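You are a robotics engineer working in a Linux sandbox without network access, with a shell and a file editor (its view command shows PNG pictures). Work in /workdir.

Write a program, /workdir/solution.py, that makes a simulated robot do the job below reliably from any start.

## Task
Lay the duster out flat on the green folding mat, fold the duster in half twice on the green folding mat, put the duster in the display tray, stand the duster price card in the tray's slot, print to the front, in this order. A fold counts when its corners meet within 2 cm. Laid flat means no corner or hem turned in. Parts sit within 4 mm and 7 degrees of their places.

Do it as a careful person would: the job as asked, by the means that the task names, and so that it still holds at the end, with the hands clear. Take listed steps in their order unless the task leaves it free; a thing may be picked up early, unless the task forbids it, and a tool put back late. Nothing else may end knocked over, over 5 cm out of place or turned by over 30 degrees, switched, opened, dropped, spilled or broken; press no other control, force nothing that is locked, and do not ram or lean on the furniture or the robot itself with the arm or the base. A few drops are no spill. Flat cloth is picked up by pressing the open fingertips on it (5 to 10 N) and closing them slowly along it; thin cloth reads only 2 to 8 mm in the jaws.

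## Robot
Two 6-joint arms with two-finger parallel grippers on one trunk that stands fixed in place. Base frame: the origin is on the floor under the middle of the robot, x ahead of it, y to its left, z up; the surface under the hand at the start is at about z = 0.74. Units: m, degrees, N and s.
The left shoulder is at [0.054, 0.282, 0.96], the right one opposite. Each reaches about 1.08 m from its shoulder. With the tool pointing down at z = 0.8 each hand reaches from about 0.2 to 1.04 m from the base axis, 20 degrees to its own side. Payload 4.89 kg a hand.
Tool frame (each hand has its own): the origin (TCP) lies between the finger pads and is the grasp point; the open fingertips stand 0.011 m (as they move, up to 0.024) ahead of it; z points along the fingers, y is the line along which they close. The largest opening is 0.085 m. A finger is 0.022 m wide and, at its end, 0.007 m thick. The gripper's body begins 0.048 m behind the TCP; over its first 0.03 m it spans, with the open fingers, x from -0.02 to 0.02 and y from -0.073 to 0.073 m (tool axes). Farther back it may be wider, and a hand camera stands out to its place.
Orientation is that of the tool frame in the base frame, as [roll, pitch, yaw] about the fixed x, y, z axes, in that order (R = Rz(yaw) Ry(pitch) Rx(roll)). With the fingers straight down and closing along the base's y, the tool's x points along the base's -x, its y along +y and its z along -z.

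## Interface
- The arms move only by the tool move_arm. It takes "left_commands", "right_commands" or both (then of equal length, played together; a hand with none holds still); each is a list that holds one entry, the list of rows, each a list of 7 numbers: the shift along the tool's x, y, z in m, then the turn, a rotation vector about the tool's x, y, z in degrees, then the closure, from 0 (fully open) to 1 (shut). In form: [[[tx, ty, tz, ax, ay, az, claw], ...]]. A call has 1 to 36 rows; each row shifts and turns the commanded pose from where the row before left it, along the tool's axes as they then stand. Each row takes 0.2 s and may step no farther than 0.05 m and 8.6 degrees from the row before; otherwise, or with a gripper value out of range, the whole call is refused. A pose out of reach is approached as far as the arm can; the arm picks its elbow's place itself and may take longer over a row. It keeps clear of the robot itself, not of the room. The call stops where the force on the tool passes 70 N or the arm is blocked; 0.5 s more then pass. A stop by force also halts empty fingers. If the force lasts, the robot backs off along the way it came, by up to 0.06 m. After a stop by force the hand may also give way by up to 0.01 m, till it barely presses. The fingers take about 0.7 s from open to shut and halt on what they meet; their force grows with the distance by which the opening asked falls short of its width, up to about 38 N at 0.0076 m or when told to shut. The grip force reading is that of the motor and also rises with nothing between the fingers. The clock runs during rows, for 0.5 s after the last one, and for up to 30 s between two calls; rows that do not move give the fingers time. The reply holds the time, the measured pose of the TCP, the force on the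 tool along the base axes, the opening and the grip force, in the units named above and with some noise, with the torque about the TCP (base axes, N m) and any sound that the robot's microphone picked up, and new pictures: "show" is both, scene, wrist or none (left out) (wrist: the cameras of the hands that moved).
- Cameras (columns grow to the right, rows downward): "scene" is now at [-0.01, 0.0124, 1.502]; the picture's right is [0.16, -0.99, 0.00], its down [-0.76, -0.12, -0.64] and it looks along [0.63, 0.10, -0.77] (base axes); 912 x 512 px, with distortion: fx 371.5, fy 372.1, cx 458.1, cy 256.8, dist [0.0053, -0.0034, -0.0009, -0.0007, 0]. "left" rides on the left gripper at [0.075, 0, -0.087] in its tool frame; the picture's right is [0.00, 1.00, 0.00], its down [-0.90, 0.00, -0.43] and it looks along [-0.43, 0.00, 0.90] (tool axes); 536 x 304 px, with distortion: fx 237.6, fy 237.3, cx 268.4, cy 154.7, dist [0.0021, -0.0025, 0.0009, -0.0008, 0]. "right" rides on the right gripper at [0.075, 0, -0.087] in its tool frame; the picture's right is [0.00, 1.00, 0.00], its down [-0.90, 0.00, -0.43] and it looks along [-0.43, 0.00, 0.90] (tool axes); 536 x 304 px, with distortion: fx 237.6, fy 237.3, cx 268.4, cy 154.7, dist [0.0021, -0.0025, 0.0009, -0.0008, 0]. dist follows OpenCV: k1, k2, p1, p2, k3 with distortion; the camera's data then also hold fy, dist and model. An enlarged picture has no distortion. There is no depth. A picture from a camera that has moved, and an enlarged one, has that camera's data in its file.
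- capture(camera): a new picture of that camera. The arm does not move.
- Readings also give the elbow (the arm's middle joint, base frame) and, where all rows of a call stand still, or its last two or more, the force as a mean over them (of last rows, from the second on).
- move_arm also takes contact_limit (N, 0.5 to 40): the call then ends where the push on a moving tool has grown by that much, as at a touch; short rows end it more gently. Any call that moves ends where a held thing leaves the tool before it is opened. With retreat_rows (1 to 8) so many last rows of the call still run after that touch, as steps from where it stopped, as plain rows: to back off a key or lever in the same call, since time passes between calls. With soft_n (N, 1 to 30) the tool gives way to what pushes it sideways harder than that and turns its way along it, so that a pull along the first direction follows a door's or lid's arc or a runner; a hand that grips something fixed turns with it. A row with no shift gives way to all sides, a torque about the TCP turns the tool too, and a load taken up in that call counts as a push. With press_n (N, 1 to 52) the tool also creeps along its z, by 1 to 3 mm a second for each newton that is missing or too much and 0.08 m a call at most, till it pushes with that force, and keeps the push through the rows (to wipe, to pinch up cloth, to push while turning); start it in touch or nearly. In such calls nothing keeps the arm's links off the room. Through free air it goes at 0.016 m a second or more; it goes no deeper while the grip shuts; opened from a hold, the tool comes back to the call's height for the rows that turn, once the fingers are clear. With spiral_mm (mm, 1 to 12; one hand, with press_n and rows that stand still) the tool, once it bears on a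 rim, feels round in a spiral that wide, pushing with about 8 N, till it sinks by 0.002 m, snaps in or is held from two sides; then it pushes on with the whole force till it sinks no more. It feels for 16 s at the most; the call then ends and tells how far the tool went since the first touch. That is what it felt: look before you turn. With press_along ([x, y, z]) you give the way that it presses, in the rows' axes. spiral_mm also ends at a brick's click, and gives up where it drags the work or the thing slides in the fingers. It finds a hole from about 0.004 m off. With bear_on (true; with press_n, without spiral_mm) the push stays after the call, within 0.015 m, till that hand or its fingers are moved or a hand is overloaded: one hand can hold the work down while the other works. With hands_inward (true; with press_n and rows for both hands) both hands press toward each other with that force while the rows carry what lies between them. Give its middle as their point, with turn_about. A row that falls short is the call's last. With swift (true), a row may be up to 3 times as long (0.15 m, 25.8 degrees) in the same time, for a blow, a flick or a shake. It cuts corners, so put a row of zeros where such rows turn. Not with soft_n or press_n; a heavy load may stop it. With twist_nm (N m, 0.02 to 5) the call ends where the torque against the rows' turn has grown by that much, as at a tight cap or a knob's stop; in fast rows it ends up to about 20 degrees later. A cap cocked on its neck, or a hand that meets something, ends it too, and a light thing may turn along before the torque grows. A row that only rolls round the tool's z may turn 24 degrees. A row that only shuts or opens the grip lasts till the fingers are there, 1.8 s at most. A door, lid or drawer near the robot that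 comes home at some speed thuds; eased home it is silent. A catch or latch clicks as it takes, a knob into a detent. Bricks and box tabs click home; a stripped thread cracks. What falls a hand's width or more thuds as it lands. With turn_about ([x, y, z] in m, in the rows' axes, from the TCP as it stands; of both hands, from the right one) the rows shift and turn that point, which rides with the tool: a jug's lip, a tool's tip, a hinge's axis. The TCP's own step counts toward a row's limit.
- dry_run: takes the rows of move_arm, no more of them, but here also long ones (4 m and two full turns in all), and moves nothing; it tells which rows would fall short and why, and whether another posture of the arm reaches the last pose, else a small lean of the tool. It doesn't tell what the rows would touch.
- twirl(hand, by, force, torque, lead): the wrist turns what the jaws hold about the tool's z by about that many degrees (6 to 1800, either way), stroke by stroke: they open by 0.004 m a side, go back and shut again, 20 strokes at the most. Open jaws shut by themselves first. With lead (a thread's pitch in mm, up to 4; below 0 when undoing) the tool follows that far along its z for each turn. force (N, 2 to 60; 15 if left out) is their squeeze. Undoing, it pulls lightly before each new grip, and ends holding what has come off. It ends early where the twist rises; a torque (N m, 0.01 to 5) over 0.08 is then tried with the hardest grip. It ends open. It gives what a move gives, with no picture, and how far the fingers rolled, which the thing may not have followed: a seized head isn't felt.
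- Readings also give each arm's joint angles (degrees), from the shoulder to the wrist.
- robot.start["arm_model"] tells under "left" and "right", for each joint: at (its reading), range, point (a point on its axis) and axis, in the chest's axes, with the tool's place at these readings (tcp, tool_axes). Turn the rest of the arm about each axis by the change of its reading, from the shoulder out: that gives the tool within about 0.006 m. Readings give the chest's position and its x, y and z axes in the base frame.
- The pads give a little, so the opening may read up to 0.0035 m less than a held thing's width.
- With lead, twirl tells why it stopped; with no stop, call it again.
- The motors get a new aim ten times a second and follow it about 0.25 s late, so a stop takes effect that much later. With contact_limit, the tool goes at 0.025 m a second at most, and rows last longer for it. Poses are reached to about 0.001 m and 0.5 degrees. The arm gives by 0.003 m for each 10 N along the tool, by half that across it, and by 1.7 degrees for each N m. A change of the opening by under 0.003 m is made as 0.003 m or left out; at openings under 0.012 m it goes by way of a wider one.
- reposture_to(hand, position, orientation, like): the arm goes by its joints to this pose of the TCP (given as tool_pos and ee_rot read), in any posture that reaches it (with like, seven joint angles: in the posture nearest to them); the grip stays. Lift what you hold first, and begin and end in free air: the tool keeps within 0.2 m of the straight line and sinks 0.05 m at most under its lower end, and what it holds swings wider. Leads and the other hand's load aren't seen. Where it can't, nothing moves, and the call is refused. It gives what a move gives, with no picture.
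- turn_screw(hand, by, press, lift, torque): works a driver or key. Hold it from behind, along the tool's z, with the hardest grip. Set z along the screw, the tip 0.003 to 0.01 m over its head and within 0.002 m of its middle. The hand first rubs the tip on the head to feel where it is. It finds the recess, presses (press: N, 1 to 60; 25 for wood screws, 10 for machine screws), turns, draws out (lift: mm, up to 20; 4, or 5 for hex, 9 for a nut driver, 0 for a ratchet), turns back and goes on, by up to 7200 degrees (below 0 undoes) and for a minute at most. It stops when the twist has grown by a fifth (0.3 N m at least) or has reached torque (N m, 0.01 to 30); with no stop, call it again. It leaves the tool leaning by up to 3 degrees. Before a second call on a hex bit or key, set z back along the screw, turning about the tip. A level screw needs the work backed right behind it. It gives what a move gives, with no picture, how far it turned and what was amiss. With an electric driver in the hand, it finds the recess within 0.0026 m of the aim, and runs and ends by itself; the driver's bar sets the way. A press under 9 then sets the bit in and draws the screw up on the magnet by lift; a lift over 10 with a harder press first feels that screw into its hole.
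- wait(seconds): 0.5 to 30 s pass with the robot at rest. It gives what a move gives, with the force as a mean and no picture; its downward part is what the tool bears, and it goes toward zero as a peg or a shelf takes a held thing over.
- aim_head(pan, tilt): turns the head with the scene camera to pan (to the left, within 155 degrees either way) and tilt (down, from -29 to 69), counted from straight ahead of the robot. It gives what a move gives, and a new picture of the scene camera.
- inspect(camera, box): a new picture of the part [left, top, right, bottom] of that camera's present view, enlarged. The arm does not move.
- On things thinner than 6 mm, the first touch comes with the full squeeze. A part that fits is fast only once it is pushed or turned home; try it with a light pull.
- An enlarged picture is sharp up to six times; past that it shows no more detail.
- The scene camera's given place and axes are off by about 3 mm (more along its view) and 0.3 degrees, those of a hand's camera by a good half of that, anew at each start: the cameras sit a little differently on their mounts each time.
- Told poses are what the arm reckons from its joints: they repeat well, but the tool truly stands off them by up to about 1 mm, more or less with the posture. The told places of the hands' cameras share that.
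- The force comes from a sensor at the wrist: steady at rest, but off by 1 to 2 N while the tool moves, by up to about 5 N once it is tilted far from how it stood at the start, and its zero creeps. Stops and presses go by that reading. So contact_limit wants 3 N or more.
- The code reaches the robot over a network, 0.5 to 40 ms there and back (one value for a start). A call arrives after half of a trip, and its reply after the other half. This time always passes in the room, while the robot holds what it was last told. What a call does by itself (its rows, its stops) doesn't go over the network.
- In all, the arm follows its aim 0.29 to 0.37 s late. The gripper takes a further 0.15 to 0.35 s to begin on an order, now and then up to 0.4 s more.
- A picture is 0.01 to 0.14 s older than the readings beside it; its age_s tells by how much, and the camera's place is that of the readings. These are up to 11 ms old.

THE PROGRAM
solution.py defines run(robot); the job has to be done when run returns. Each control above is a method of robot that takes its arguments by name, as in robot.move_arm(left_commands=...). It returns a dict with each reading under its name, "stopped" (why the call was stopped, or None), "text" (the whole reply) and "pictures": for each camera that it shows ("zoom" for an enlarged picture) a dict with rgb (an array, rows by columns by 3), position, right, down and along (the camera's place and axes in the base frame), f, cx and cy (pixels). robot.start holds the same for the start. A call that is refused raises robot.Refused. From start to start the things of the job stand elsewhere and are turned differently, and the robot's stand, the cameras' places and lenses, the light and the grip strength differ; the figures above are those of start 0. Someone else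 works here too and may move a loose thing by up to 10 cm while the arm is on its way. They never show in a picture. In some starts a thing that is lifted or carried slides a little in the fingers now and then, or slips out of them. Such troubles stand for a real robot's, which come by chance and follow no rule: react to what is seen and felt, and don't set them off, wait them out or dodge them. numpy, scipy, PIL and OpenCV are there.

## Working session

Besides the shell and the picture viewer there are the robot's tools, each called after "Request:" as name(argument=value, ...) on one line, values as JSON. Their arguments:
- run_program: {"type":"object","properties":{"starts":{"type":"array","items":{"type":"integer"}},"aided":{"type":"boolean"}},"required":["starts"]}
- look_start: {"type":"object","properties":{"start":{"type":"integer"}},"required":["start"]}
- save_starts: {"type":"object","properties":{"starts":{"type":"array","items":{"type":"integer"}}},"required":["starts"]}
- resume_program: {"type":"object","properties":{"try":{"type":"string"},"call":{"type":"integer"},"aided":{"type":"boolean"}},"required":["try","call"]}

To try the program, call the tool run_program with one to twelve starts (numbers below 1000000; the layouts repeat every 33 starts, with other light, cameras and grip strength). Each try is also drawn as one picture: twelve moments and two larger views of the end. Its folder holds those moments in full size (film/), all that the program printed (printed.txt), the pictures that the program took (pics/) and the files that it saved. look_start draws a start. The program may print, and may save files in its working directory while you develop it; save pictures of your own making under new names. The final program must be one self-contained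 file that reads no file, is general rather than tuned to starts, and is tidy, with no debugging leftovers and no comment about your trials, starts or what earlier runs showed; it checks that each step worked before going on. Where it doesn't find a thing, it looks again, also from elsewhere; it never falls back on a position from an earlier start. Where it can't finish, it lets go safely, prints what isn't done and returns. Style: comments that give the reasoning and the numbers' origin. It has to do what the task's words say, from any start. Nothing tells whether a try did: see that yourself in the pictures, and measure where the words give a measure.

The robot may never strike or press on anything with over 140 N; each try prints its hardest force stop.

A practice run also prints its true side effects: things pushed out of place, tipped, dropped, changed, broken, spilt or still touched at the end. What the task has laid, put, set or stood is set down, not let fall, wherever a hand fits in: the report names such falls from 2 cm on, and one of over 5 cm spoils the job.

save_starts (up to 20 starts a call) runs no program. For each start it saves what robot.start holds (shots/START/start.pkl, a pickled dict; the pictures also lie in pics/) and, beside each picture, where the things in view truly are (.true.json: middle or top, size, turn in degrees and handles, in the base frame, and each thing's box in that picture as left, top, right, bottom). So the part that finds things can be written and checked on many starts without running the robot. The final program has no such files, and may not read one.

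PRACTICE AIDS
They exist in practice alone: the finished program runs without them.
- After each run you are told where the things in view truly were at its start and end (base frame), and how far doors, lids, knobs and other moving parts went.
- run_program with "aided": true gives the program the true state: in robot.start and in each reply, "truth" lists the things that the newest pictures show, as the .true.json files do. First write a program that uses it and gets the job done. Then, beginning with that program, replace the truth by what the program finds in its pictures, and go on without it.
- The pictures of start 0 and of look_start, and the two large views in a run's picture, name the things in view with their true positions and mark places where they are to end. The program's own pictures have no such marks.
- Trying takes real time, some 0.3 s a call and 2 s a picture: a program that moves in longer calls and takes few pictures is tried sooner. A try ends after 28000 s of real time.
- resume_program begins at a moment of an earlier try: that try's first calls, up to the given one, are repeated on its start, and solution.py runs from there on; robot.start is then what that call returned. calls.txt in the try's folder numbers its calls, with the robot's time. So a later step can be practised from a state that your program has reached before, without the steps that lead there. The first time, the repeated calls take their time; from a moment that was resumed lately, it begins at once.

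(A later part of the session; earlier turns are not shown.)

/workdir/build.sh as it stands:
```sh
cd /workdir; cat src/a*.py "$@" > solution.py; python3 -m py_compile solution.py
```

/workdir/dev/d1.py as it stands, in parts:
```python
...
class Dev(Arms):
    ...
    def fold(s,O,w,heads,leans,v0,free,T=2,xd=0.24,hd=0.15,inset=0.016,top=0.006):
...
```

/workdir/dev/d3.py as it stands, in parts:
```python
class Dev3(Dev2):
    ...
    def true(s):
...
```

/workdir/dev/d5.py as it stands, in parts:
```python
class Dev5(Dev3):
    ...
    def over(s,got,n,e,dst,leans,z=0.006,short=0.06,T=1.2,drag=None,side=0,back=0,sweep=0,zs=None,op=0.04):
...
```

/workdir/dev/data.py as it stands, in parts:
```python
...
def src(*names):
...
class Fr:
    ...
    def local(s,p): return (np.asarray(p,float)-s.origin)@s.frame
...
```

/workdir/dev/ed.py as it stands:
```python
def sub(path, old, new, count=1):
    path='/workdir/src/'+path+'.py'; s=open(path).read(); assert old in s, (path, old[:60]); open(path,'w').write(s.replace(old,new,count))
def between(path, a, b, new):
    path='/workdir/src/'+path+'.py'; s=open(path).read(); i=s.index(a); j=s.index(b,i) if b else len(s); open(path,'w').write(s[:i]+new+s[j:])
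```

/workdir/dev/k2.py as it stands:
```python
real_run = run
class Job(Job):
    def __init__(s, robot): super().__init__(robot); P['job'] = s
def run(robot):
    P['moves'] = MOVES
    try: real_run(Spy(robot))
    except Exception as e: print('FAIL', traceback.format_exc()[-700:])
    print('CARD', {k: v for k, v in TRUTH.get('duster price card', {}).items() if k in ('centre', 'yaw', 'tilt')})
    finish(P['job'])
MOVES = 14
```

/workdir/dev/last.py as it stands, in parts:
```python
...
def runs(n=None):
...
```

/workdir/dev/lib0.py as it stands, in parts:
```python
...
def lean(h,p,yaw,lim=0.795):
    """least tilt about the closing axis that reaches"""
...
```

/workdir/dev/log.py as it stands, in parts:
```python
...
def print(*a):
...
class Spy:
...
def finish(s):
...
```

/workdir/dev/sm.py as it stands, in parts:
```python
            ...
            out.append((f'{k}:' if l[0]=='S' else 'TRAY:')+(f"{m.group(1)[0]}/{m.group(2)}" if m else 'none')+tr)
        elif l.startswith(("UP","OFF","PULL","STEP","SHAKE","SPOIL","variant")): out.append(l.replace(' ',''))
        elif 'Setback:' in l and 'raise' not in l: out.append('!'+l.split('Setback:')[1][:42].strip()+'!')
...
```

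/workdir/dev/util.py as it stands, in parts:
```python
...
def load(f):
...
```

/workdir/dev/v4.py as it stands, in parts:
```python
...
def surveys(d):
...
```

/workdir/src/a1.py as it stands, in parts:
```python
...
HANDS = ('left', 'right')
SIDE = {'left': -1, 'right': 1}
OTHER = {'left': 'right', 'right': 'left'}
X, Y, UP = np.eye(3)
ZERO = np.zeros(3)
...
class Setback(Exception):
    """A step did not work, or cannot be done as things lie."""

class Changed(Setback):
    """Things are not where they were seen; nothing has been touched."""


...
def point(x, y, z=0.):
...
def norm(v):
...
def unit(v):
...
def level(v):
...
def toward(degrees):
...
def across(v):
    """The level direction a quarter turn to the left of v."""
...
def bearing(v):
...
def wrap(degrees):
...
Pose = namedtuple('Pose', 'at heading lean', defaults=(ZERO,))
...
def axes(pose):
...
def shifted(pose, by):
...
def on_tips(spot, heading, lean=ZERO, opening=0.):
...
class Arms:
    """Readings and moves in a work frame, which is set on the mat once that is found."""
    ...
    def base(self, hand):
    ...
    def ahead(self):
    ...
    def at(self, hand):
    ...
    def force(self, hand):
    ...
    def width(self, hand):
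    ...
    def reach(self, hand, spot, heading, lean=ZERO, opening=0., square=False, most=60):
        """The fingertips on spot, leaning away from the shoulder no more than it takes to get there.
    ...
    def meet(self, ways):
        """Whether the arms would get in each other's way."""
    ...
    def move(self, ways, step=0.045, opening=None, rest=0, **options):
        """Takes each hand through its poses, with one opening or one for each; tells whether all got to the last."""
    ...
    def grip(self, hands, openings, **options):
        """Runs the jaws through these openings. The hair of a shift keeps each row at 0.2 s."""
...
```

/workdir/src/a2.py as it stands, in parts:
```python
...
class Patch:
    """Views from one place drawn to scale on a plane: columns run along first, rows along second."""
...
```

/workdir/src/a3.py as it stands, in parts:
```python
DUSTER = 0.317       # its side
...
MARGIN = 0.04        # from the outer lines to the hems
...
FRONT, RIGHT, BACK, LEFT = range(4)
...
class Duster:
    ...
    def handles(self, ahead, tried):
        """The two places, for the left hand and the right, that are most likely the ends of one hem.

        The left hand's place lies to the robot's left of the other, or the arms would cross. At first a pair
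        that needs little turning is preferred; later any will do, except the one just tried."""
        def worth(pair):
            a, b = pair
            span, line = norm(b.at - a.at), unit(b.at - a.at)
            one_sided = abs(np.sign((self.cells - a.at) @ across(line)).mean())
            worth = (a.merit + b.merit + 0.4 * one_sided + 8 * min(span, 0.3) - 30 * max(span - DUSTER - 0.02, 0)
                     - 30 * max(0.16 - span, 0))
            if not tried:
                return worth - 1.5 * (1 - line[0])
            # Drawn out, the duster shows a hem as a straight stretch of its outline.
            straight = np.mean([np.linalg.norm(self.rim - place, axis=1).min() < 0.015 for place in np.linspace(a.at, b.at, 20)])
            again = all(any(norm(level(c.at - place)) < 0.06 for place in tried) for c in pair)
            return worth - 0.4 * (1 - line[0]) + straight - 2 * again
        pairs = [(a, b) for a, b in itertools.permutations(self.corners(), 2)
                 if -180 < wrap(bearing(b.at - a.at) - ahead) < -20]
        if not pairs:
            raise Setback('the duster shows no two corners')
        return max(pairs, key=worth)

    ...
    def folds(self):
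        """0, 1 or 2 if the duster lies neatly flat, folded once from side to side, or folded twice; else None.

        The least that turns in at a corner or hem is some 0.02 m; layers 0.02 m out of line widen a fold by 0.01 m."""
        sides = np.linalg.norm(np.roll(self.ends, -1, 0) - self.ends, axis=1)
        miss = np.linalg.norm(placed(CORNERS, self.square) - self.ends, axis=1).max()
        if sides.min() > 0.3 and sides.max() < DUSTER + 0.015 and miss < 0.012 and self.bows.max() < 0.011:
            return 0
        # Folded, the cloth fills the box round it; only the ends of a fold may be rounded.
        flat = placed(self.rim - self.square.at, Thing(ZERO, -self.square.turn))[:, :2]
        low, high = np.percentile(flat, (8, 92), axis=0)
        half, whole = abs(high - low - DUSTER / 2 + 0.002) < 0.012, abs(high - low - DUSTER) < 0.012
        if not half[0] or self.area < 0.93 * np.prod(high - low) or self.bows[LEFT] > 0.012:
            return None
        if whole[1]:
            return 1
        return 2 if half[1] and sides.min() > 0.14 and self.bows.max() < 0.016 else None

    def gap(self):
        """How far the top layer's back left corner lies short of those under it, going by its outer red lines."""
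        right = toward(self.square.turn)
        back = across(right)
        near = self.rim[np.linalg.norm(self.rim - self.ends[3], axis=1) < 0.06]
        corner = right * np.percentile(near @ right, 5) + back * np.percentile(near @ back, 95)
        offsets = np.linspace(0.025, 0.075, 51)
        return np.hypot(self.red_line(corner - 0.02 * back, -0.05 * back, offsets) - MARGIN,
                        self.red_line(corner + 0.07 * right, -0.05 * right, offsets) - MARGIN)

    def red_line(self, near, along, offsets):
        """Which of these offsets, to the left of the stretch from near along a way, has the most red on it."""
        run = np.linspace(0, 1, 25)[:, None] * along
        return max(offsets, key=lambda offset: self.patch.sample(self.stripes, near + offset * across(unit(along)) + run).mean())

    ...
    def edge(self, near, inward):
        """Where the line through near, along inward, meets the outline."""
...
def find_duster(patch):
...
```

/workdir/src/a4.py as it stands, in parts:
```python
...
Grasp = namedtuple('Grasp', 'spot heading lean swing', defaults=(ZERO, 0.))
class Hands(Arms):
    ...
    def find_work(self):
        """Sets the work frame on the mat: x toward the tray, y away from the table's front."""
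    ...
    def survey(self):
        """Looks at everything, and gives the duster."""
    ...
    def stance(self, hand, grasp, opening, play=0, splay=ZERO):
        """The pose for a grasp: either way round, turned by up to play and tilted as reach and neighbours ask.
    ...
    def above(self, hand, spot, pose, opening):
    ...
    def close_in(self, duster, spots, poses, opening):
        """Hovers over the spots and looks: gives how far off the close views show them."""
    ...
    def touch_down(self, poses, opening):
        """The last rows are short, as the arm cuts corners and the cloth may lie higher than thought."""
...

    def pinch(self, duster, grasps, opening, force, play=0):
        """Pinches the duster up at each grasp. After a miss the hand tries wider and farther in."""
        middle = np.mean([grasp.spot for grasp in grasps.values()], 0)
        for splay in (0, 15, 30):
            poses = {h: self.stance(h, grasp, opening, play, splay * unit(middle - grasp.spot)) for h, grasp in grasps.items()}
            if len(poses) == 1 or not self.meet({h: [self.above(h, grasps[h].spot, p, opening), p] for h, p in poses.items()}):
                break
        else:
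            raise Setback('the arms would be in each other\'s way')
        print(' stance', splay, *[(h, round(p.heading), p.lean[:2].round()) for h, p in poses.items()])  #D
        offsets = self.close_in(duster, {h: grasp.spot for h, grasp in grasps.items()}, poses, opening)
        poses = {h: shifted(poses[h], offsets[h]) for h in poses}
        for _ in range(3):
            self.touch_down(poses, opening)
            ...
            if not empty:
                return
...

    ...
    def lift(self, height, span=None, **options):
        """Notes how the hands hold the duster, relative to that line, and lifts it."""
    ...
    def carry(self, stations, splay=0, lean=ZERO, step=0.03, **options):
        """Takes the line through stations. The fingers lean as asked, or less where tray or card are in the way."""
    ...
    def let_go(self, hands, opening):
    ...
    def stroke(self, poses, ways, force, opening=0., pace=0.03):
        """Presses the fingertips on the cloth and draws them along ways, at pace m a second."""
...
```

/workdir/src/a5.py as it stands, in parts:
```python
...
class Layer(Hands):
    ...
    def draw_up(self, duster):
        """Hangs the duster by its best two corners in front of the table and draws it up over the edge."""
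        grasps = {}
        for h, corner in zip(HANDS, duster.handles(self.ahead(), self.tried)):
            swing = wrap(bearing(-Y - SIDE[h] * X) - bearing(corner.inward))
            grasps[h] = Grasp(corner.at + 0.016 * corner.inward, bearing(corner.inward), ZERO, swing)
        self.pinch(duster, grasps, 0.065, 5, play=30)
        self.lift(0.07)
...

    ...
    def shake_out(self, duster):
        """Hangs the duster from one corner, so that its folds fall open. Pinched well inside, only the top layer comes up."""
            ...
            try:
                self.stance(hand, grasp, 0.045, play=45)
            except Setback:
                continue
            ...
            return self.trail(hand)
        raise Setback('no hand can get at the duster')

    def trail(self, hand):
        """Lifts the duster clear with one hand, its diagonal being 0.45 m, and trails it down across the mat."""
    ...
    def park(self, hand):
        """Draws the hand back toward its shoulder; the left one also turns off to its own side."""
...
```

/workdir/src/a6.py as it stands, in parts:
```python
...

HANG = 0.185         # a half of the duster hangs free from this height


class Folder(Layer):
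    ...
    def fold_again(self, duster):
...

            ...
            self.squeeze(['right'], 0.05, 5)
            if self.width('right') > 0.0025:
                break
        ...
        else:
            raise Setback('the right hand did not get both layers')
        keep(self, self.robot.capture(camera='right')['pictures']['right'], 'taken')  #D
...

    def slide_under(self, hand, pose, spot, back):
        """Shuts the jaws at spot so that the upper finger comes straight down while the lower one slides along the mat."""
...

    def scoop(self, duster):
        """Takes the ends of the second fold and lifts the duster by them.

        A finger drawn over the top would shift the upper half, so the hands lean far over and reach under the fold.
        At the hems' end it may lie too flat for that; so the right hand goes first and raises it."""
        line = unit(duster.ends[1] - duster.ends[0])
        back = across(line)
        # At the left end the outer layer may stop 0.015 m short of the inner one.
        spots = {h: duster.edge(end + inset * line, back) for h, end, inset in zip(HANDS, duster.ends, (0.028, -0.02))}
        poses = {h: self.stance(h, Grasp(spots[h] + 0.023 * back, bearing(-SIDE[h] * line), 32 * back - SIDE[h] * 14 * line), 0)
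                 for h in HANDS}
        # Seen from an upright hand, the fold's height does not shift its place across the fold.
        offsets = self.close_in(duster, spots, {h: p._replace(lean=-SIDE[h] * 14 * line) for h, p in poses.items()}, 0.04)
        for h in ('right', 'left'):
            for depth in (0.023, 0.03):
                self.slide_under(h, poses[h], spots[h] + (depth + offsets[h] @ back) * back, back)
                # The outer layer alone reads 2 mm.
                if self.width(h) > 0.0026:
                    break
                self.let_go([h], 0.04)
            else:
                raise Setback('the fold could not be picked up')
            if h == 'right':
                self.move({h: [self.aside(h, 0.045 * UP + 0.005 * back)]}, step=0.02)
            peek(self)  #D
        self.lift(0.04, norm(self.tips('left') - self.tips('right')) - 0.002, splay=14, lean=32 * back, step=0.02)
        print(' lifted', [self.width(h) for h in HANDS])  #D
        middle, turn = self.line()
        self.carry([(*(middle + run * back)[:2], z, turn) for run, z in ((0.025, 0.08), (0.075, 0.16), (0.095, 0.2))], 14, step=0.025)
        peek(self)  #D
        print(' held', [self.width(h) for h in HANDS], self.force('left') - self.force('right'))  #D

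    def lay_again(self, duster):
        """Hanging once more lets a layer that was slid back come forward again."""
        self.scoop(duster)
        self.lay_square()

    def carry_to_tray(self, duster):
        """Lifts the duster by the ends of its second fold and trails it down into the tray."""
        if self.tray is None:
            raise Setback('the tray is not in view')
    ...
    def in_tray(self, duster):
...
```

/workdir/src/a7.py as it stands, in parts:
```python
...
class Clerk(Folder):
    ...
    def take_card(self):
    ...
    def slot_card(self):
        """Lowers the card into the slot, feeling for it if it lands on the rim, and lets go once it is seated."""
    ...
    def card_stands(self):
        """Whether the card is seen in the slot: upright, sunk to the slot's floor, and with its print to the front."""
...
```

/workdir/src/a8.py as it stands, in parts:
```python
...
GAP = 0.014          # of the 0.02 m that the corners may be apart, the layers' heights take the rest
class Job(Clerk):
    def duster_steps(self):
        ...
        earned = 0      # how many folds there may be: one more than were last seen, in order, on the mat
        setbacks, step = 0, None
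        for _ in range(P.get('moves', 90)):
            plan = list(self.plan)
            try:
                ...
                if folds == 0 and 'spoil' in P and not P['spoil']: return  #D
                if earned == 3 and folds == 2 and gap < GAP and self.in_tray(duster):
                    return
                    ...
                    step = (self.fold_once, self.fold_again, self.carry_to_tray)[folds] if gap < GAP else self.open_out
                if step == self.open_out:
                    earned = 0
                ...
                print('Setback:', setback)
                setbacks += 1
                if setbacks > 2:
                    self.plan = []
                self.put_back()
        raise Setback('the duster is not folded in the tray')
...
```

View /workdir/view/v.png

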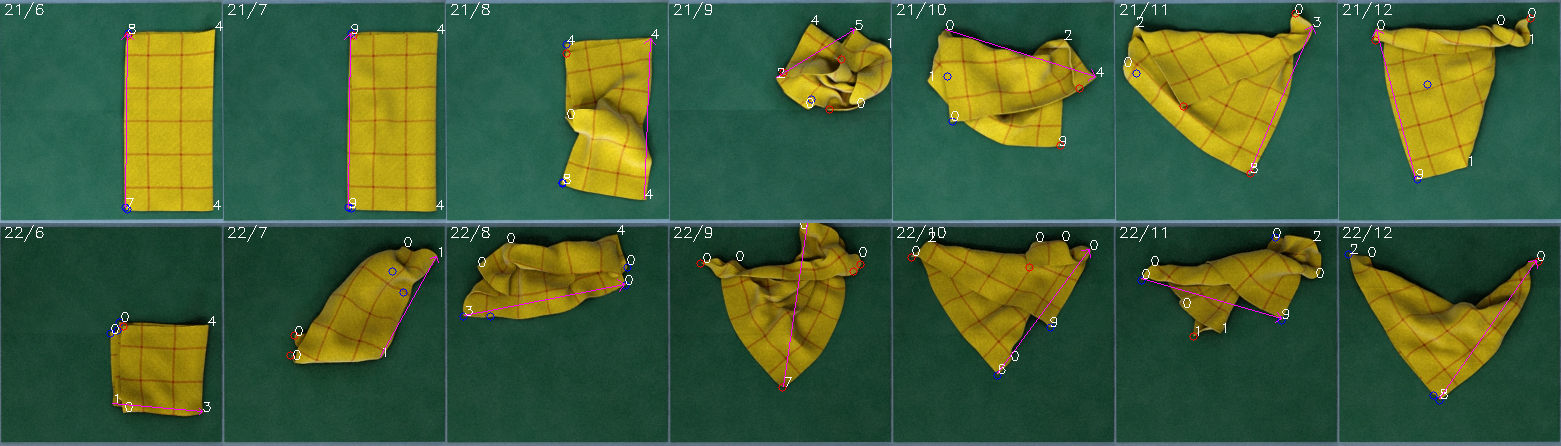

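```bash
cd /workdir; cd dev; python3 - <<'EOF'
from ed import *
between('a6','    def slide_under(self','    def lay_again','''    def scoop(self, duster):
        """Takes the ends of the second fold and lifts the duster by them.

        A finger drawn over the top would shift the upper half. So the hands lean far over: the upper
        finger comes straight down, while the lower one slides along the mat and under the fold."""
        line = unit(duster.ends[1] - duster.ends[0])
        back = across(line)
        roll, openings = 32 * back, np.linspace(0.04, 0, 8)
        spots = {h: duster.edge(end - SIDE[h] * 0.02 * line, back) for h, end in zip(HANDS, duster.ends)}
        poses = {h: self.stance(h, Grasp(spots[h] + 0.023 * back, bearing(-SIDE[h] * line), roll - SIDE[h] * 14 * line), 0)
                 for h in HANDS}
        # Seen from an upright hand, the fold's height does not shift its place across the fold.
        offsets = self.close_in(duster, spots, {h: p._replace(lean=-SIDE[h] * 14 * line) for h, p in poses.items()}, openings[0])
        for depth in (0.023, 0.028):
            ways = {}
            for h, pose in poses.items():
                lower = axes(pose)[:, 1] * -np.sign(axes(pose)[2, 1])
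                ways[h] = [on_tips(spots[h] + (depth + offsets[h] @ back) * back + level(lower) * o / 2, *pose[1:], o) for o in openings]
            self.touch_down({h: shifted(ways[h][0], -0.015 * back) for h in ways}, openings[0])
            self.move(ways, step=0.008, opening=openings, rest=3)
            if max(map(self.width, HANDS)) > 0.008:
                self.grip(HANDS, [0] * 4)
            print(' squeeze', [self.width(h) for h in HANDS], self.force('left'), self.force('right'))  #D
            poses = {h: pose for h, pose in poses.items() if self.width(h) < TWO_LAYERS}
            if not poses:
                break
            self.let_go(list(poses), openings[0])
        else:
            raise Spoilt('the fold could not be picked up')
        self.lift(0.02, splay=14, lean=roll, step=0.02)
        middle, turn = self.line()
        self.carry([(*(middle + run * back)[:2], z, turn) for run, z in ((0.03, 0.08), (0.08, 0.16), (0.1, 0.2))], 14, step=0.025)
        print(' held', [self.width(h) for h in HANDS], self.force('left') - self.force('right'))  #D
        if self.width('left') < TWO_LAYERS:
            raise Spoilt('the inner layer has dropped out')

    def pat(self, duster, corners):
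        """Presses down corners that have curled up, which they do by as much as 0.015 m."""
        for k in corners:
            inward = unit(duster.ends[k - 1] - duster.ends[k]) + unit(duster.ends[k - 3] - duster.ends[k])
            spot = duster.ends[k] + 0.012 * inward + 0.006 * UP
            hand = min(HANDS, key=lambda h: norm(spot - self.base(h)))
            pose = self.stance(hand, Grasp(spot, bearing(inward) + 90), 0.01, play=45)
            self.move({hand: [self.above(hand, spot, pose, 0.01)]}, opening=0.01)
            self.stroke({hand: pose}, {hand: -0.002 * inward}, 4, 0.01)

''')
sub('a6','''HANG = 0.185         # a half of the duster hangs free from this height
''','''HANG = 0.185         # a half of the duster hangs free from this height
TWO_LAYERS = 0.0026  # the jaws read up to this with a pleat of only one layer in them
''')
sub('a6',"if self.width('right') > 0.0025:","if self.width('right') >= TWO_LAYERS:")
sub('a6',"raise Setback('the right hand did not get both layers')","raise Spoilt('the right hand did not get both layers')")
sub('a1','''class Changed(''','''class Spoilt(Setback):
    """The folds may be out of line where that does not show; they have to be made anew."""


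class Changed(''')
# rough second fold
between('a3',"        half, whole = abs(","    def gap(self)",'''        over = high - low - DUSTER / 2
        fill = self.area / np.prod(high - low)
        if abs(over[0] + 0.002) < 0.012 and abs(over[1] - DUSTER / 2) < 0.012 and fill > 0.93 and self.bows[LEFT] < 0.012:
            return 1
        return 2 if abs(over - 0.007).max() < 0.021 and fill > 0.88 and sides.min() > 0.135 and self.bows.max() < 0.022 else None

''')
between('a3',"        right = toward(self.square.turn)\n        back = across(right)\n        near","    def red_line",'''        right = toward(self.square.turn)
        back = across(right)
        near = self.rim[np.linalg.norm(self.rim - self.ends[3], axis=1) < 0.06]
        corner = right * np.percentile(near @ right, 5) + back * np.percentile(near @ back, 95)
        offsets = np.linspace(0.025, 0.075, 51)
        short = np.hypot(self.red_line(corner - 0.02 * back, -0.05 * back, offsets) - MARGIN,
                         self.red_line(corner + 0.07 * right, -0.05 * right, offsets) - MARGIN)
        return max(short, self.bows[[BACK, LEFT]].max())

''')
sub('a3','''"""How far the top layer's back left corner lies short of those under it, going by its outer red lines."""''',
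 '''"""How far the corners of a twice folded duster are seen apart, at its back left.

        The top layer's hems lie MARGIN from its outer red lines; one that is turned aside makes the outline bow."""''')
sub('a3',"        if not pairs:\n            raise Setback('the duster shows no two corners')\n        return max(pairs, key=worth)","        return sorted(pairs, key=worth, reverse=True)")
sub('a3','"""The two places, for the left hand and the right, that are most likely the ends of one hem.','"""Pairs of places for the left hand and the right; first those that are most likely the ends of one hem.')
between('a4','    def pinch(','        offsets = self.close_in','''    def stances(self, grasps, opening, play=0):
        """Poses for the grasps. Where the arms would meet, the hands lean apart."""
        middle = np.mean([grasp.spot for grasp in grasps.values()], 0)
        for splay in (0, 15, 30):
            poses = {h: self.stance(h, grasp, opening, play, splay * unit(middle - grasp.spot)) for h, grasp in grasps.items()}
            if len(poses) == 1 or not self.meet({h: [self.above(h, grasps[h].spot, p, opening), p] for h, p in poses.items()}):
                return poses
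        raise Setback('the arms would be in each other\\'s way')

    def can(self, grasps, opening, play=0):
        try:
            return bool(self.stances(grasps, opening, play))
        except Setback:
            return False

    def pinch(self, duster, grasps, opening, force, play=0):
        """Pinches the duster up at each grasp. After a miss the hand tries wider and farther in."""
        poses = self.stances(grasps, opening, play)
        print(' stance', *[(h, round(p.heading), p.lean[:2].round()) for h, p in poses.items()])  #D
''')
between('a5','        grasps = {}\n        for h, corner in zip','        self.pinch(duster, grasps, 0.065','''        for pair in duster.handles(self.ahead(), self.tried)[:12]:
            grasps = {h: Grasp(corner.at + 0.016 * corner.inward, bearing(corner.inward), ZERO,
                               wrap(bearing(-Y - SIDE[h] * X) - bearing(corner.inward))) for h, corner in zip(HANDS, pair)}
            if self.can(grasps, 0.065, play=30):
                break
        else:
            print('SHAKE')  #D
            return self.shake_out(duster)
''')
between('a5','''            try:
                self.stance(hand, grasp, 0.045''',"        raise Setback('no hand can get",'''            if self.can({hand: grasp}, 0.045, play=45):
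                self.park(OTHER[hand])
                self.pinch(duster, {hand: grasp}, 0.045, 5, play=45)
                return self.trail(hand)
''')
between('a8',"                if earned == 3 and folds == 2","                if step == self.open_out:",'''                if folds and folds <= earned and not patted:  #D
                    print('PAT'); patted = True; self.pat(duster, (0, 3) if folds == 1 else (3,)); continue  #D
                patted = False  #D
                if earned == 3 and folds == 2 and gap < GAP and self.in_tray(duster):
                    return
                if folds is None or folds > earned or np.abs(duster.ends[:, :2]).max() > 0.2 or setbacks > 2:
                    step = self.open_out
                elif gap >= GAP:
                    step = self.open_out if step == self.lay_again else self.lay_again
                else:
                    step = (self.fold_once, self.fold_again, self.carry_to_tray)[folds]
''')
sub('a8',"        setbacks, step = 0, None\n","        setbacks, step = 0, None\n        patted = False  #D\n")
sub('a8',"""                setbacks += 1
""","""                setbacks += 1
                if isinstance(setback, Spoilt):
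                    earned = 0
""")
EOF
cd ..; sed -i 's/"UP","OFF","PULL"/"UP","PAT","OFF","PULL"/' dev/sm.py; sh build.sh dev/log.py dev/k2.py; cat dev/v2.py | head -30; cat > dev/t30.py <<'EOF'
from v4 import *
for n in sys.argv[1].split(','):
  for d in runs(n):
    for k,(v,t,F,tt) in enumerate(surveys(d)):
        if not t or not 0.2<t['lies_open']<0.34: continue
        D=find_duster(Patch(v,point(0,0.03,0.002),0.32))
        if D is None or D.area<0.015: continue
        c=np.array(t['own_corners']); g=np.linalg.norm(c[:,None]-c,axis=-1).max()
        if D.folds()==2 or g<0.045: print(f"{n}/{d.split('start')[-1]}/{k}:{D.folds()},{g*1000:.0f},{D.gap()*1000:.0f}",end='  ')
EOF
python3 dev/t30.py 50,51,53,60
```

```text
from data import *
globals().update(src('a1','a2','a2b','a3'))
def draw(d,v,t=None,F=None,half=(0.165,0.13),c=None,pitch=0.001):
    c=d.middle if c is None else c
    P=Patch(v,point(c[0],c[1],0.002),half,pitch,X,-Y); im=np.ascontiguousarray(np.clip(P.rgb[...,::-1]*1.3,0,255).astype(np.uint8))
    px=lambda q:tuple(int(round(x)) for x in (q-P.corner)@np.linalg.pinv(P.steps))
    for q in d.rim[::2]: cv2.circle(im,px(q),0,(255,255,255),1)
    for k in d.corners(): cv2.putText(im,'%d'%(k.merit*100),px(k.at),0,0.4,(255,255,255),1); cv2.circle(im,px(k.at),2,(255,255,0),-1)
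    a,b=d.handles(); cv2.line(im,px(a.at),px(b.at),(255,0,255),1)
    if t:
        for k,p in enumerate(F.local(t['own_corners'])): cv2.circle(im,px(v[0].moved(p,0.002*UP,UP)),5,(255,0,0) if p[2]<0.006 else (0,0,255),1)
    return im
if __name__=='__main__':
    ims=[];nm=[]
    for s,D in collected().items():
        F=Fr(D['frame']); v=[View(D['surveyzoom']['pic'],F)]; t=D['survey']['truth'].get('duster') or D['surveyzoom']['truth']['duster']
        d=find_duster(Patch(v,point(0,0.03,0.002),0.28)); ims.append(draw(d,v,t,F)); nm.append(str(s))
    mont(ims[:16],4,'/workdir/view/v.png',nm[:16]); mont(ims[16:],4,'/workdir/view/v2.png',nm[16:])
50/0/5:2,59,7  50/2/5:2,58,14  50/3/5:2,19,14  50/5/5:2,43,10  50/5/6:2,47,7  50/26/7:2,29,18  50/32/5:2,16,5  50/33/5:2,32,9  50/99/5:2,44,8  50/165/5:2,18,6  50/165/6:None,41,26  50/231/5:2,19,8  50/231/6:None,34,19  51/0/6:2,13,7  51/2/8:2,15,12  51/3/6:2,13,7  51/5/6:2,18,10  51/26/6:2,9,4  51/26/7:None,42,13  51/27/8:2,7,8  51/32/6:2,19,14  51/33/6:2,20,11  51/66/6:2,10,3  51/165/6:2,13,5  51/231/6:None,29,21  53/1/18:2,17,14  53/1/19:2,16,9  53/4/6:2,11,4  53/6/9:2,7,9  53/6/10:2,9,9  53/6/11:2,18,9  53/6/12:2,19,9  53/7/6:2,18,8  53/9/8:2,14,10  53/11/8:2,16,16  53/11/9:2,11,10  53/12/6:2,12,7  53/13/13:None,42,17  53/13/22:2,16,9  53/13/23:2,11,5  53/24/6:2,11,7  60/1/6:2,15,9  60/1/7:2,14,3  60/5/10:2,13,12  60/5/11:2,12,9  60/13/8:2,9,8  60/16/8:2,18,12  60/16/9:2,14,7  60/22/6:2,29,16  60/23/6:2,14,3  60/25/6:2,11,8  60/28/6:2,13,4  60/29/6:2,14,6  60/30/6:2,16,12  60/30/7:2,35,4  60/31/11:2,18,7  
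```

```bash
cd /workdir; cat dev/data.py | head -30; cat > dev/r1.py <<'EOF'
from data import *
globals().update(src('a1'))
class R: pass
for n in (8,15):
    r=R(); r.start=pickle.load(open(f'/workdir/shots/{n}/start.pkl','rb')); a=Arms(r)
    import json,glob
    T=json.load(open(glob.glob(f'/workdir/shots/{n}/pics/*scene.true.json')[0])); T=T['things'] if isinstance(T,dict) else T
    m=[t for t in T if 'mat' in t['name']][0]; a.origin=np.array(m['top']); a.frame=Rotation.from_euler('z',m['yaw'],degrees=True).as_matrix()
    print(n,a.base('left'),a.base('right'),a.ahead(),[(t['name'],a.local(t.get('centre',t.get('top'))).round(3)) for t in T if t['name'] in('duster','card stand','tray')])
    print('corners',a.local([t for t in T if t['name']=='duster'][0]['own_corners']).round(3).tolist())
    for z in (0,0.15,0.3):
        print('z',z)
        for v in np.arange(0.15,-0.31,-0.05):
            row=[]
            for u in np.arange(-0.2,0.21,0.05):
                try: row.append('%3d'%norm(a.reach('left',point(u,v,z),0,most=88).lean))
                except Setback: row.append('  .')
            print('%5.2f'%v,''.join(row))
        if n==15: break
EOF
python3 dev/r1.py
```

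```text
import sys,pickle; sys.path.insert(0,'/workdir/dev')
from last import *
def src(*names):
    g={}
    exec('\n'.join(open(f'/workdir/src/{n}.py').read() for n in names),g); return g
class Fr:
    def __init__(s,f): s.origin,s.frame=f
    def local(s,p): return (np.asarray(p,float)-s.origin)@s.frame
def collected(ns=(26,27,28,29)):
    R={}
    for n in ns:
        for d in runs(n):
            if os.path.exists(d+'/data.pkl'): R[int(d.split('start')[-1])]=pickle.load(open(d+'/data.pkl','rb'))
    return dict(sorted(R.items()))
8 [ 0.6351 -0.8731  0.218 ] [ 0.6351 -0.0331  0.218 ] 180.0 [('duster', array([0.017, 0.105, 0.019])), ('tray', array([ 0.34 , -0.055,  0.002])), ('card stand', array([0.338, 0.178, 0.01 ]))]
corners [[-0.059, 0.061, 0.001], [0.059, 0.026, 0.001], [0.148, 0.127, 0.001], [-0.077, 0.197, 0.0]]
z 0
 0.15   .  .  .  .  .  .  .  .  .
 0.10   .  .  .  .  .  .  .  . 49
 0.05   .  .  .  .  .  . 49 36 28
-0.00   .  .  .  .  . 40 30 22 16
-0.05   .  .  . 54 36 25 18 12  6
-0.10   .  . 49 33 22 15  9  2  0
-0.15   . 51 33 22 13  6  0  0  0
-0.20   . 33 22 13  4  0  0  0  0
-0.25  36 24 13  4  0  0  0  0  0
-0.30  26 14  6  0  0  0  0  0  0
z 0.15
 0.15   .  .  .  .  .  .  .  .  .
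 0.10   .  .  .  .  .  .  . 60 46
 0.05   .  .  .  .  .  . 46 37 31
-0.00   .  .  .  . 54 40 33 25 21
-0.05   .  .  . 48 37 28 21 16 10
-0.10   .  . 46 34 25 19 11  7  1
-0.15   . 46 34 25 18 10  4  0  0
-0.20  49 36 25 16  9  3  0  0  0
-0.25  37 27 18  9  1  0  0  0  0
-0.30  29 19 10  2  0  0  0  0  0
z 0.3
 0.15   .  .  .  .  .  .  .  .  .
 0.10   .  .  .  .  .  .  . 70 55
 0.05   .  .  .  .  .  . 55 46 40
-0.00   .  .  .  . 63 49 42 34 30
-0.05   .  .  . 58 46 37 31 25 21
-0.10   .  . 55 43 36 28 22 16 12
-0.15   . 55 43 34 27 19 13  9  2
-0.20  58 45 34 26 19 12  6  1  0
-0.25  46 36 27 19 12  6  0  0  0
-0.30  39 28 21 13  6  0  0  0  0
15 [ 0.6852 -0.8231  0.218 ] [0.6852 0.0169 0.218 ] 180.0 [('duster', array([0.038, 0.124, 0.016])), ('tray', array([ 0.34 , -0.055,  0.002])), ('card stand', array([0.311, 0.136, 0.01 ]))]
corners [[-0.023, 0.05, 0.001], [0.098, 0.061, 0.001], [0.176, 0.18, 0.001], [-0.092, 0.206, 0.0]]
z 0
 0.15   .  .  .  .  .  .  .  .  .
 0.10   .  .  .  .  .  .  . 49 36
 0.05   .  .  .  .  .  . 40 29 22
-0.00   .  .  .  . 55 36 25 18 12
-0.05   .  .  . 49 33 22 15  9  2
-0.10   .  . 51 33 22 13  6  0  0
-0.15   .  . 33 22 13  4  0  0  0
-0.20   . 36 24 13  4  0  0  0  0
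-0.25  42 27 15  5  0  0  0  0  0
-0.30  31 19  9  0  0  0  0  0  0
```

```bash
cd /workdir; python3 - <<'EOF'
import cv2,glob,numpy as np
ims=[cv2.imread(glob.glob(f'/workdir/shots/{n}/pics/*scene.png')[0]) for n in (8,15)]
cv2.imwrite('view/v.png',np.hstack([cv2.resize(i,None,fx=0.85,fy=0.85,interpolation=cv2.INTER_AREA) for i in ims]))
EOF
```

```text
(no output)
```

View /workdir/view/v.png

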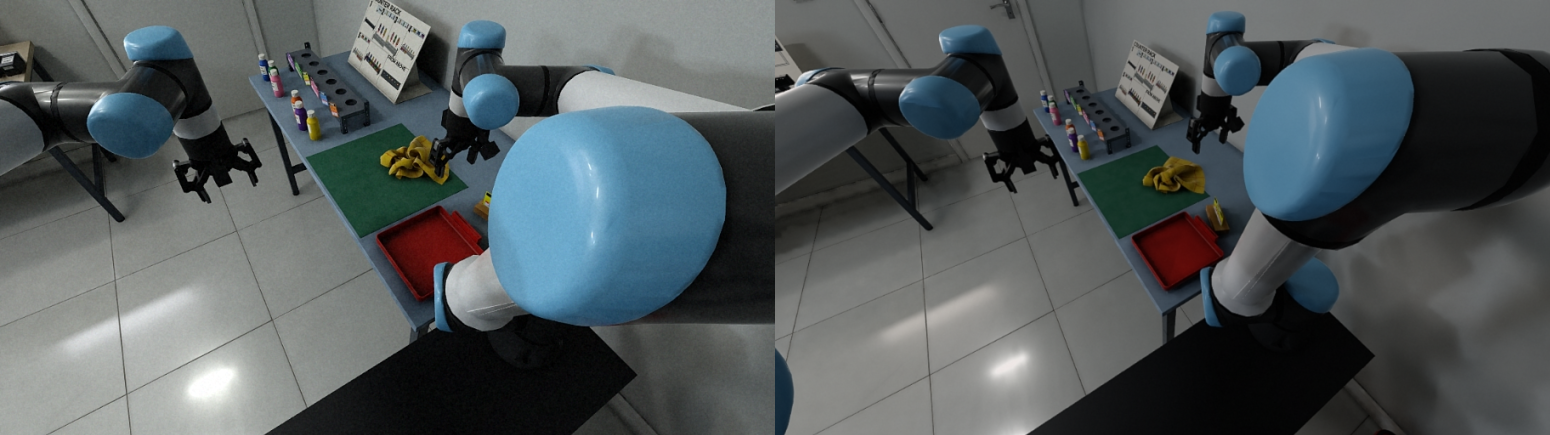

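```bash
cd /workdir; cat > dev/k11.py <<'EOF'
def run(robot):
    s = Job(Spy(robot))
    def dry(name, L, R):
        try:
            ways = {}
            for h, seq in (('left', L), ('right', R)):
                ways[h] = [s.reach(h, point(*q[:3]), q[3], point(*q[4]) if len(q) > 4 else ZERO, most=70) for q in seq]
                ways[h].insert(0, Pose(ways[h][0].at + 0.1 * UP - (0.05 * unit(level(ways[h][0].at - s.base(h))) if h == 'left' else 0), *ways[h][0][1:]))
            rows, ends = s.rows(ways, 0.2, 40)
            t = s.robot.dry_run(**{h + '_commands': [[[*map(float, r), 1.] for r in rows[h][:36]]] for h in rows})['text']
            print(name, ends, [p.lean[:2].round().astype(int).tolist() for p in ways['left'][1:]], t[:260].replace('\n', '|'))
        except Exception as e: print(name, 'X', e)
    try:
        s.find_work(); d = s.survey(); print(s.tray, s.stand, s.near, [(h, s.at(h), s.pose(h).heading) for h in HANDS])
        for ln in (0, 25, 40):
            o = (-0.6 * ln, 0.8 * ln)
            dry(f'up{ln}', [(0.17, -0.05, 0.33, 225, o), (0.17, -0.28, 0.35, 225, o), (0.17, -0.28, 0.06, 225, o), (0.17, -0.15, 0.03, 225, o), (0.17, 0.07, 0, 225, (0, 30))],
                [(-0.1, -0.05, 0.33, 135), (-0.1, -0.28, 0.35, 135), (-0.1, -0.28, 0.06, 135), (-0.1, -0.15, 0.03, 135), (-0.1, 0.07, 0, 135, (0, 30))])
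        dry('grab', [(0.16, 0.0, 0, 135)], [(-0.06, 0.18, 0, 135)])
        for ln in (0, 25):
            dry(f'off{ln}', [(0.18, -0.165, 0, 180, (-ln, 0)), (0.18, -0.1, 0.25, 180, (-ln, 0)), (0.18, 0.07, 0.29, 180), (0.18, -0.13, 0.16, 180, (-ln, 0)), (0.18, -0.27, 0.01, 180, (-ln, 0))],
                [(-0.11, -0.165, 0, 180), (-0.11, -0.1, 0.25, 180), (-0.11, 0.07, 0.29, 180), (-0.11, -0.13, 0.16, 180), (-0.11, -0.27, 0.01, 180)])
        dry('pull', [(0.17, -0.04, 0, 135), (0.17, 0.06, 0, 135)], [(-0.1, 0.0, 0, 180), (-0.1, 0.1, 0, 180)])
        dry('fold2', [(0.177, -0.03, 0, 180, (-30, 0)), (0.177, -0.03, 0.18, 180, (-25, 0)), (0.15, 0.05, 0.18, 180, (-18, 0)), (0.15, -0.15, 0.01, 180, (-18, 35))],
            [(0.04, -0.03, 0, 180, (30, 0)), (0.04, -0.03, 0.18, 180, (18, 0)), (0.015, 0.05, 0.18, 180, (18, 0)), (0.015, -0.15, 0.01, 180, (18, 35))])
        dry('scoop', [(0.035, -0.13, 0, 180, (14, 32)), (0.035, -0.03, 0.2, 180, (14, 0))], [(0.15, -0.13, 0, 180, (-14, 32)), (0.15, -0.03, 0.2, 180, (-14, 0))])
        for sl, sr in ((14, -14), (28, 0), (35, 10)):
            dry(f'tray{sr}', [(0.28, 0.033, 0.18, 180, (sl, 0)), (0.28, -0.02, 0.115, 180, (sl, 0)), (0.28, -0.133, 0.014, 180, (sl, 20))], [(0.4, 0.033, 0.18, 180, (sr, 0)), (0.4, -0.02, 0.115, 180, (sr, 0)), (0.4, -0.133, 0.014, 180, (sr, 20))])
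        for r in (0, 20):
            dry(f'trayu{r}', [(0.427, -0.115, 0.18, 90, (r, 14)), (0.375, -0.115, 0.115, 90, (r, 14)), (0.26, -0.115, 0.014, 90, (20, 14))], [(0.427, 0.005, 0.18, 270, (r, -14)), (0.375, 0.005, 0.115, 270, (r, -14)), (0.26, 0.005, 0.014, 270, (20, -14))])
        dry('trayswap', [(0.4, 0.033, 0.18, 180, (-14, 20)), (0.4, -0.133, 0.014, 180, (-14, 20))], [(0.28, 0.033, 0.18, 180, (14, 0)), (0.28, -0.133, 0.014, 180, (14, 20))])
        s.take_card(); s.slot_card(); print(s.card_stands())
    except Exception as e:
        print('FAIL', traceback.format_exc()[-700:])
    finish(s)
EOF
sh build.sh dev/log.py dev/k11.py
```

```text
(no output)
```

Request:
run_program(starts=[8,15], aided=true)

```text
start 8: the program ran to its end; ended at 37 s after 41 calls; force stops 0; side effects: none; picture: runs/061_start8/film.png
truly, at the start (base frame, m): duster middle [0.678, -0.558, 0.761], its own corners [[0.754, -0.514, 0.743], [0.636, -0.479, 0.743], [0.547, -0.58, 0.743], [0.772, -0.65, 0.742]], 37% lying open; green folding mat top [0.695, -0.453, 0.742], turned -180.0 degrees; tray top [0.355, -0.398, 0.744], turned -180.0 degrees; duster price card middle [0.357, -0.63, 0.782], turned -168.0 degrees; display tray middle [0.355, -0.404, 0.765], turned -180.0 degrees; card stand middle [0.357, -0.631, 0.752], turned -168.0 degrees
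truly, at the end (base frame, m): duster middle [0.678, -0.558, 0.761], its own corners [[0.754, -0.514, 0.743], [0.636, -0.479, 0.743], [0.547, -0.58, 0.743], [0.772, -0.65, 0.742]], 37% lying open; green folding mat top [0.695, -0.453, 0.742], turned -180.0 degrees; tray top [0.355, -0.398, 0.744], turned -180.0 degrees; duster price card middle [0.356, -0.514, 0.808], turned 180.0 degrees; display tray middle [0.355, -0.404, 0.765], turned -180.0 degrees; card stand middle [0.357, -0.632, 0.752], turned -168.0 degrees

start 15: the program ran to its end; ended at 6 s after 20 calls; force stops 0; side effects: none; picture: runs/061_start15/film.png
truly, at the start (base frame, m): duster middle [0.707, -0.527, 0.758], its own corners [[0.768, -0.453, 0.743], [0.647, -0.464, 0.743], [0.569, -0.583, 0.743], [0.837, -0.609, 0.742]], 43% lying open; green folding mat top [0.745, -0.403, 0.742], turned -180.0 degrees; tray top [0.405, -0.348, 0.744], turned -180.0 degrees; duster price card middle [0.435, -0.538, 0.782], turned 157.0 degrees; card stand middle [0.434, -0.539, 0.752], turned 157.0 degrees; display tray middle [0.405, -0.354, 0.765], turned -180.0 degrees
truly, at the end (base frame, m): duster middle [0.707, -0.527, 0.758], its own corners [[0.768, -0.453, 0.743], [0.647, -0.464, 0.743], [0.569, -0.583, 0.743], [0.837, -0.609, 0.742]], 43% lying open; green folding mat top [0.745, -0.403, 0.742], turned -180.0 degrees; tray top [0.405, -0.348, 0.744], turned -180.0 degrees; duster price card middle [0.435, -0.538, 0.782], turned 157.0 degrees; display tray middle [0.405, -0.354, 0.765], turned -180.0 degrees
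```

```bash
cd /workdir; cut -c1-330 runs/061_start8/log.txt;  grep -v "every row is in reach" runs/061_start15/log.txt | cut -c1-250
```

```text
mat None
SURVEY 4 call 5 t 4.8 folds None area 0.35 at [ 32 142] 10.0 sides [232  86 183 197] bows [48 14 32 32] | open 0.37 top 64 true [123 135 236 137]
Thing(at=array([ 0.343, -0.053,  0.   ]), turn=np.float64(1.3195614496872608e-09)) Thing(at=array([0.343, 0.182, 0.   ]), turn=np.float64(16.215889497872354)) right [('left', array([ 0.32 , -0.227,  0.367]), 90.17773895514499), ('right', array([0.087, 0.01 , 0.47 ]), -180.0)]
up0 [4, 5, 7, 9, 10, 12] [[-13, 22], [0, 0], [0, 0], [0, 0], [-6, 42]] left hand would fall short: row 4 (row 4: the arm would meet the other arm; short by 0.033 m and 23.0 degrees; another posture of the arm reaches the last pose)|right hand would fall short: row 4 (row 4: the arm would meet the other arm; short by 0.042 m and 
up25 [4, 5, 7, 9, 10, 12] [[-15, 20], [-15, 20], [-15, 20], [-15, 20], [-6, 42]] left hand would fall short: row 4, 5 (row 4: the arm would meet the other arm; short by 0.033 m and 23.0 degrees; another posture of the arm reaches the last pose)|right hand would fall short: row 4 (row 4: the arm would meet the other arm; short by
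up40 [4, 5, 7, 9, 10, 12] [[-24, 32], [-24, 32], [-24, 32], [-24, 32], [-6, 42]] left hand would fall short: row 5 (row 5: the arm would meet the other arm; short by 0.073 m and 0.0 degrees; another posture of the arm reaches the last pose)|right hand would fall short: row 4, 5 (row 4: the arm would meet the other arm; short by 
grab [3, 4] [[-10, 18]] every row is in reach
off0 [3, 4, 6, 7, 9, 11] [[0, 0], [-5, 9], [-20, 42], [0, 0], [0, 0]] left hand would fall short: row 7 (row 7: the arm would meet the other arm; short by 0.061 m and 13.0 degrees; another posture of the arm reaches the last pose)|right hand would fall short: row 7 (row 7: the arm would meet the other arm; short by 0.055 m and 0
off25 [3, 4, 6, 8, 10, 12] [[-25, 0], [-25, 0], [-20, 42], [-25, 0], [-25, 0]] left hand would fall short: row 6, 7 (row 6: the arm would meet the other arm; short by 0.082 m and 0.0 degrees; another posture of the arm reaches the last pose)|right hand would fall short: row 7, 10 (row 7: the arm would meet the other arm; short b
pull [2, 3, 4] [[-6, 10], [-16, 32]] every row is in reach
fold2 [3, 4, 5, 6, 8] [[-30, 0], [-29, 7], [-34, 29], [-18, 35]] every row is in reach
scoop [3, 4, 6] [[14, 32], [-13, 38]] every row is in reach
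tray-14 [3, 4, 5, 6] [[4, 25], [9, 12], [14, 20]] left hand would fall short: row 3, 4 (row 3: the arm would meet the other arm; short by 0.01 m and 4.0 degrees; another posture of the arm reaches the last pose)|right hand would fall short: row 3, 4, 6 (row 3: the arm would meet the other arm; short by 0.02 m
tray0 [3, 4, 5, 6] [[16, 31], [20, 18], [28, 20]] every row is in reach
tray10 [3, 4, 5, 6] [[22, 33], [26, 21], [35, 20]] every row is in reach
trayu0 [3, 4, 5, 6] [[0, 14], [0, 14], [20, 14]] right hand would fall short: row 3 (row 3: the arm would meet the other arm; short by 0.012 m and 3.0 degrees; another posture of the arm reaches the last pose)
trayu20 [3, 4, 5, 6] [[20, 14], [20, 14], [20, 14]] left hand would fall short: row 4 (row 4: the arm would meet the other arm; short by 0.065 m and 0.0 degrees; another posture of the arm reaches the last pose)|right hand would fall short: row 4 (row 4: the arm would meet the other arm; short by 0.053 m and 0.
trayswap [3, 4, 6] [[-14, 20], [-14, 20]] left hand would fall short: row 4, 5 (row 4: the arm would meet the other arm; short by 0.011 m and 0.0 degrees; another posture of the arm reaches the last pose)|right hand would fall short: row 4 (row 4: the arm would meet the other arm; short by 0.017 m and
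 stand Thing(at=array([0.344, 0.182, 0.   ]), turn=np.float64(11.874939748604916)) (array([1.5, 1.2]), np.float64(-0.1))
 face -0.0038 -0.0135 0.0 [0.098 0.073] [-1.2   -0.259  0.   ]
 top 0.5 1.2 -0.27
  MOVE stopped in row 10 (right hand): the force on the tool changed by as much as was asked; the [0.085, 0.0012]
 tap [ -0.617   0.648 -18.2  ] stopped in row 10 (right hand): the force on the tool changed by as much as was asked; the commanded pose now lies on the row's line, as far along as the tool got
 stands -0.0015 0.0275 [0.098 0.055] 0.0 True
True
END t 36.9 real 92
mat None
SURVEY 4 call 5 t 4.7 folds None area 0.4 at [ 31 168] 36.0 sides [241 162 144 219] bows [29 11  9 24] | open 0.43 top 58 true [121 142 269 171]
Thing(at=array([ 0.338, -0.058,  0.   ]), turn=np.float64(-0.16115930702175565)) None right [('left', array([ 0.32 , -0.227,  0.366]), 89.72226104485505), ('right', array([0.086, 0.01 , 0.47 ]), -180.0)]
up0 [4, 5, 7, 9, 10, 12] [[-12, 19], [0, 0], [0, 0], [0, 0], [-4, 37]] left hand would fall short: row 4, 5 (row 4: the arm would meet the other arm; short by 0.033 m and 23.0 degrees; another posture of the arm reaches the last pose)|right hand woul
up25 [4, 5, 7, 9, 10, 12] [[-15, 20], [-15, 20], [-15, 20], [-15, 20], [-4, 37]] left hand would fall short: row 3, 4 (row 3: the arm would meet the other arm; short by 0.005 m and 3.0 degrees; another posture of the arm reaches the last pose)|right 
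up40 [4, 5, 7, 9, 10, 12] [[-24, 32], [-24, 32], [-24, 32], [-24, 32], [-4, 37]] left hand would fall short: row 3, 4 (row 3: the arm would meet the other arm; short by 0.003 m and 2.0 degrees; another posture of the arm reaches the last pose)|right 
off0 [3, 4, 6, 7, 9, 11] [[0, 0], [-4, 6], [-20, 35], [0, 0], [0, 0]] left hand would fall short: row 7, 8 (row 7: the arm would meet the other arm; short by 0.078 m and 15.0 degrees; another posture of the arm reaches the last pose)|right hand would
off25 [3, 4, 6, 7, 9, 11] [[-25, 0], [-25, 0], [-20, 35], [-25, 0], [-25, 0]] left hand would fall short: row 6, 7 (row 6: the arm would meet the other arm; short by 0.128 m and 0.0 degrees; another posture of the arm reaches the last pose)|right han
tray-14 [3, 4, 5, 6] [[5, 19], [10, 8], [14, 20]] right hand would fall short: row 6 (row 6: the arm would meet the robot's body; short by 0.152 m and 19.0 degrees; another posture of the arm reaches the last pose)
FAIL Traceback (most recent call last):
  File "solution.py", line 1534, in run
    s.take_card(); s.slot_card(); print(s.card_stands())
    ~~~~~~~~~~~^^
  File "solution.py", line 1242, in take_card
    raise Setback('the card stand is not in view')
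<run_path>.Setback: the card stand is not in view

END t 4.7 real 27
```

```bash
cd /workdir; python3 - <<'EOF'
s=open('dev/k11.py').read()
a=s.index('        for ln in (0, 25, 40):'); b=s.index('    except Exception as e:\n        print(\'FAIL\'')
s=s[:a]+'''        s.move({'left': [s.reach('left', point(0.2, -0.3, 0.25), 180, point(-30, 50), most=70)], 'right': [s.reach('right', point(-0.1, 0.05, 0.35), 180)]})
        for ln in (45, 60, 75):
          for a in (100, 120, 145):
            o = tuple(ln * toward(a)[:2])
            dry(f'off{ln},{a}', [(0.18, -0.1, 0.25, 180, o), (0.18, 0.065, 0.29, 180, o), (0.18, -0.045, 0.247, 180, o), (0.18, -0.13, 0.16, 180, o), (0.18, -0.27, 0.01, 180)],
                [(-0.11, -0.1, 0.25, 180), (-0.11, 0.065, 0.29, 180), (-0.11, -0.045, 0.247, 180), (-0.11, -0.13, 0.16, 180), (-0.11, -0.27, 0.01, 180)])
        for ln in (0, 30, 60):
            o = tuple(ln * toward(125)[:2])
            dry(f'up{ln}', [(0.15, -0.15, 0.3, 225, o), (0.17, -0.28, 0.35, 225, o), (0.17, -0.28, 0.06, 225, o)], [(-0.05, 0.05, 0.3, 135), (-0.1, -0.28, 0.35, 135), (-0.1, -0.28, 0.06, 135)])
        print(robot.start['arm_model']['right'])
'''+s[b:]
s=s.replace("most=70) for q in seq]","most=88) for q in seq]").replace("                ways[h].insert(0, Pose(ways[h][0].at + 0.1 * UP - (0.05 * unit(level(ways[h][0].at - s.base(h))) if h == 'left' else 0), *ways[h][0][1:]))\n","").replace("t[:260]","t[:130]")
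open('dev/k11.py','w').write(s)
EOF
sh build.sh dev/log.py dev/k11.py
```

```text
(no output)
```

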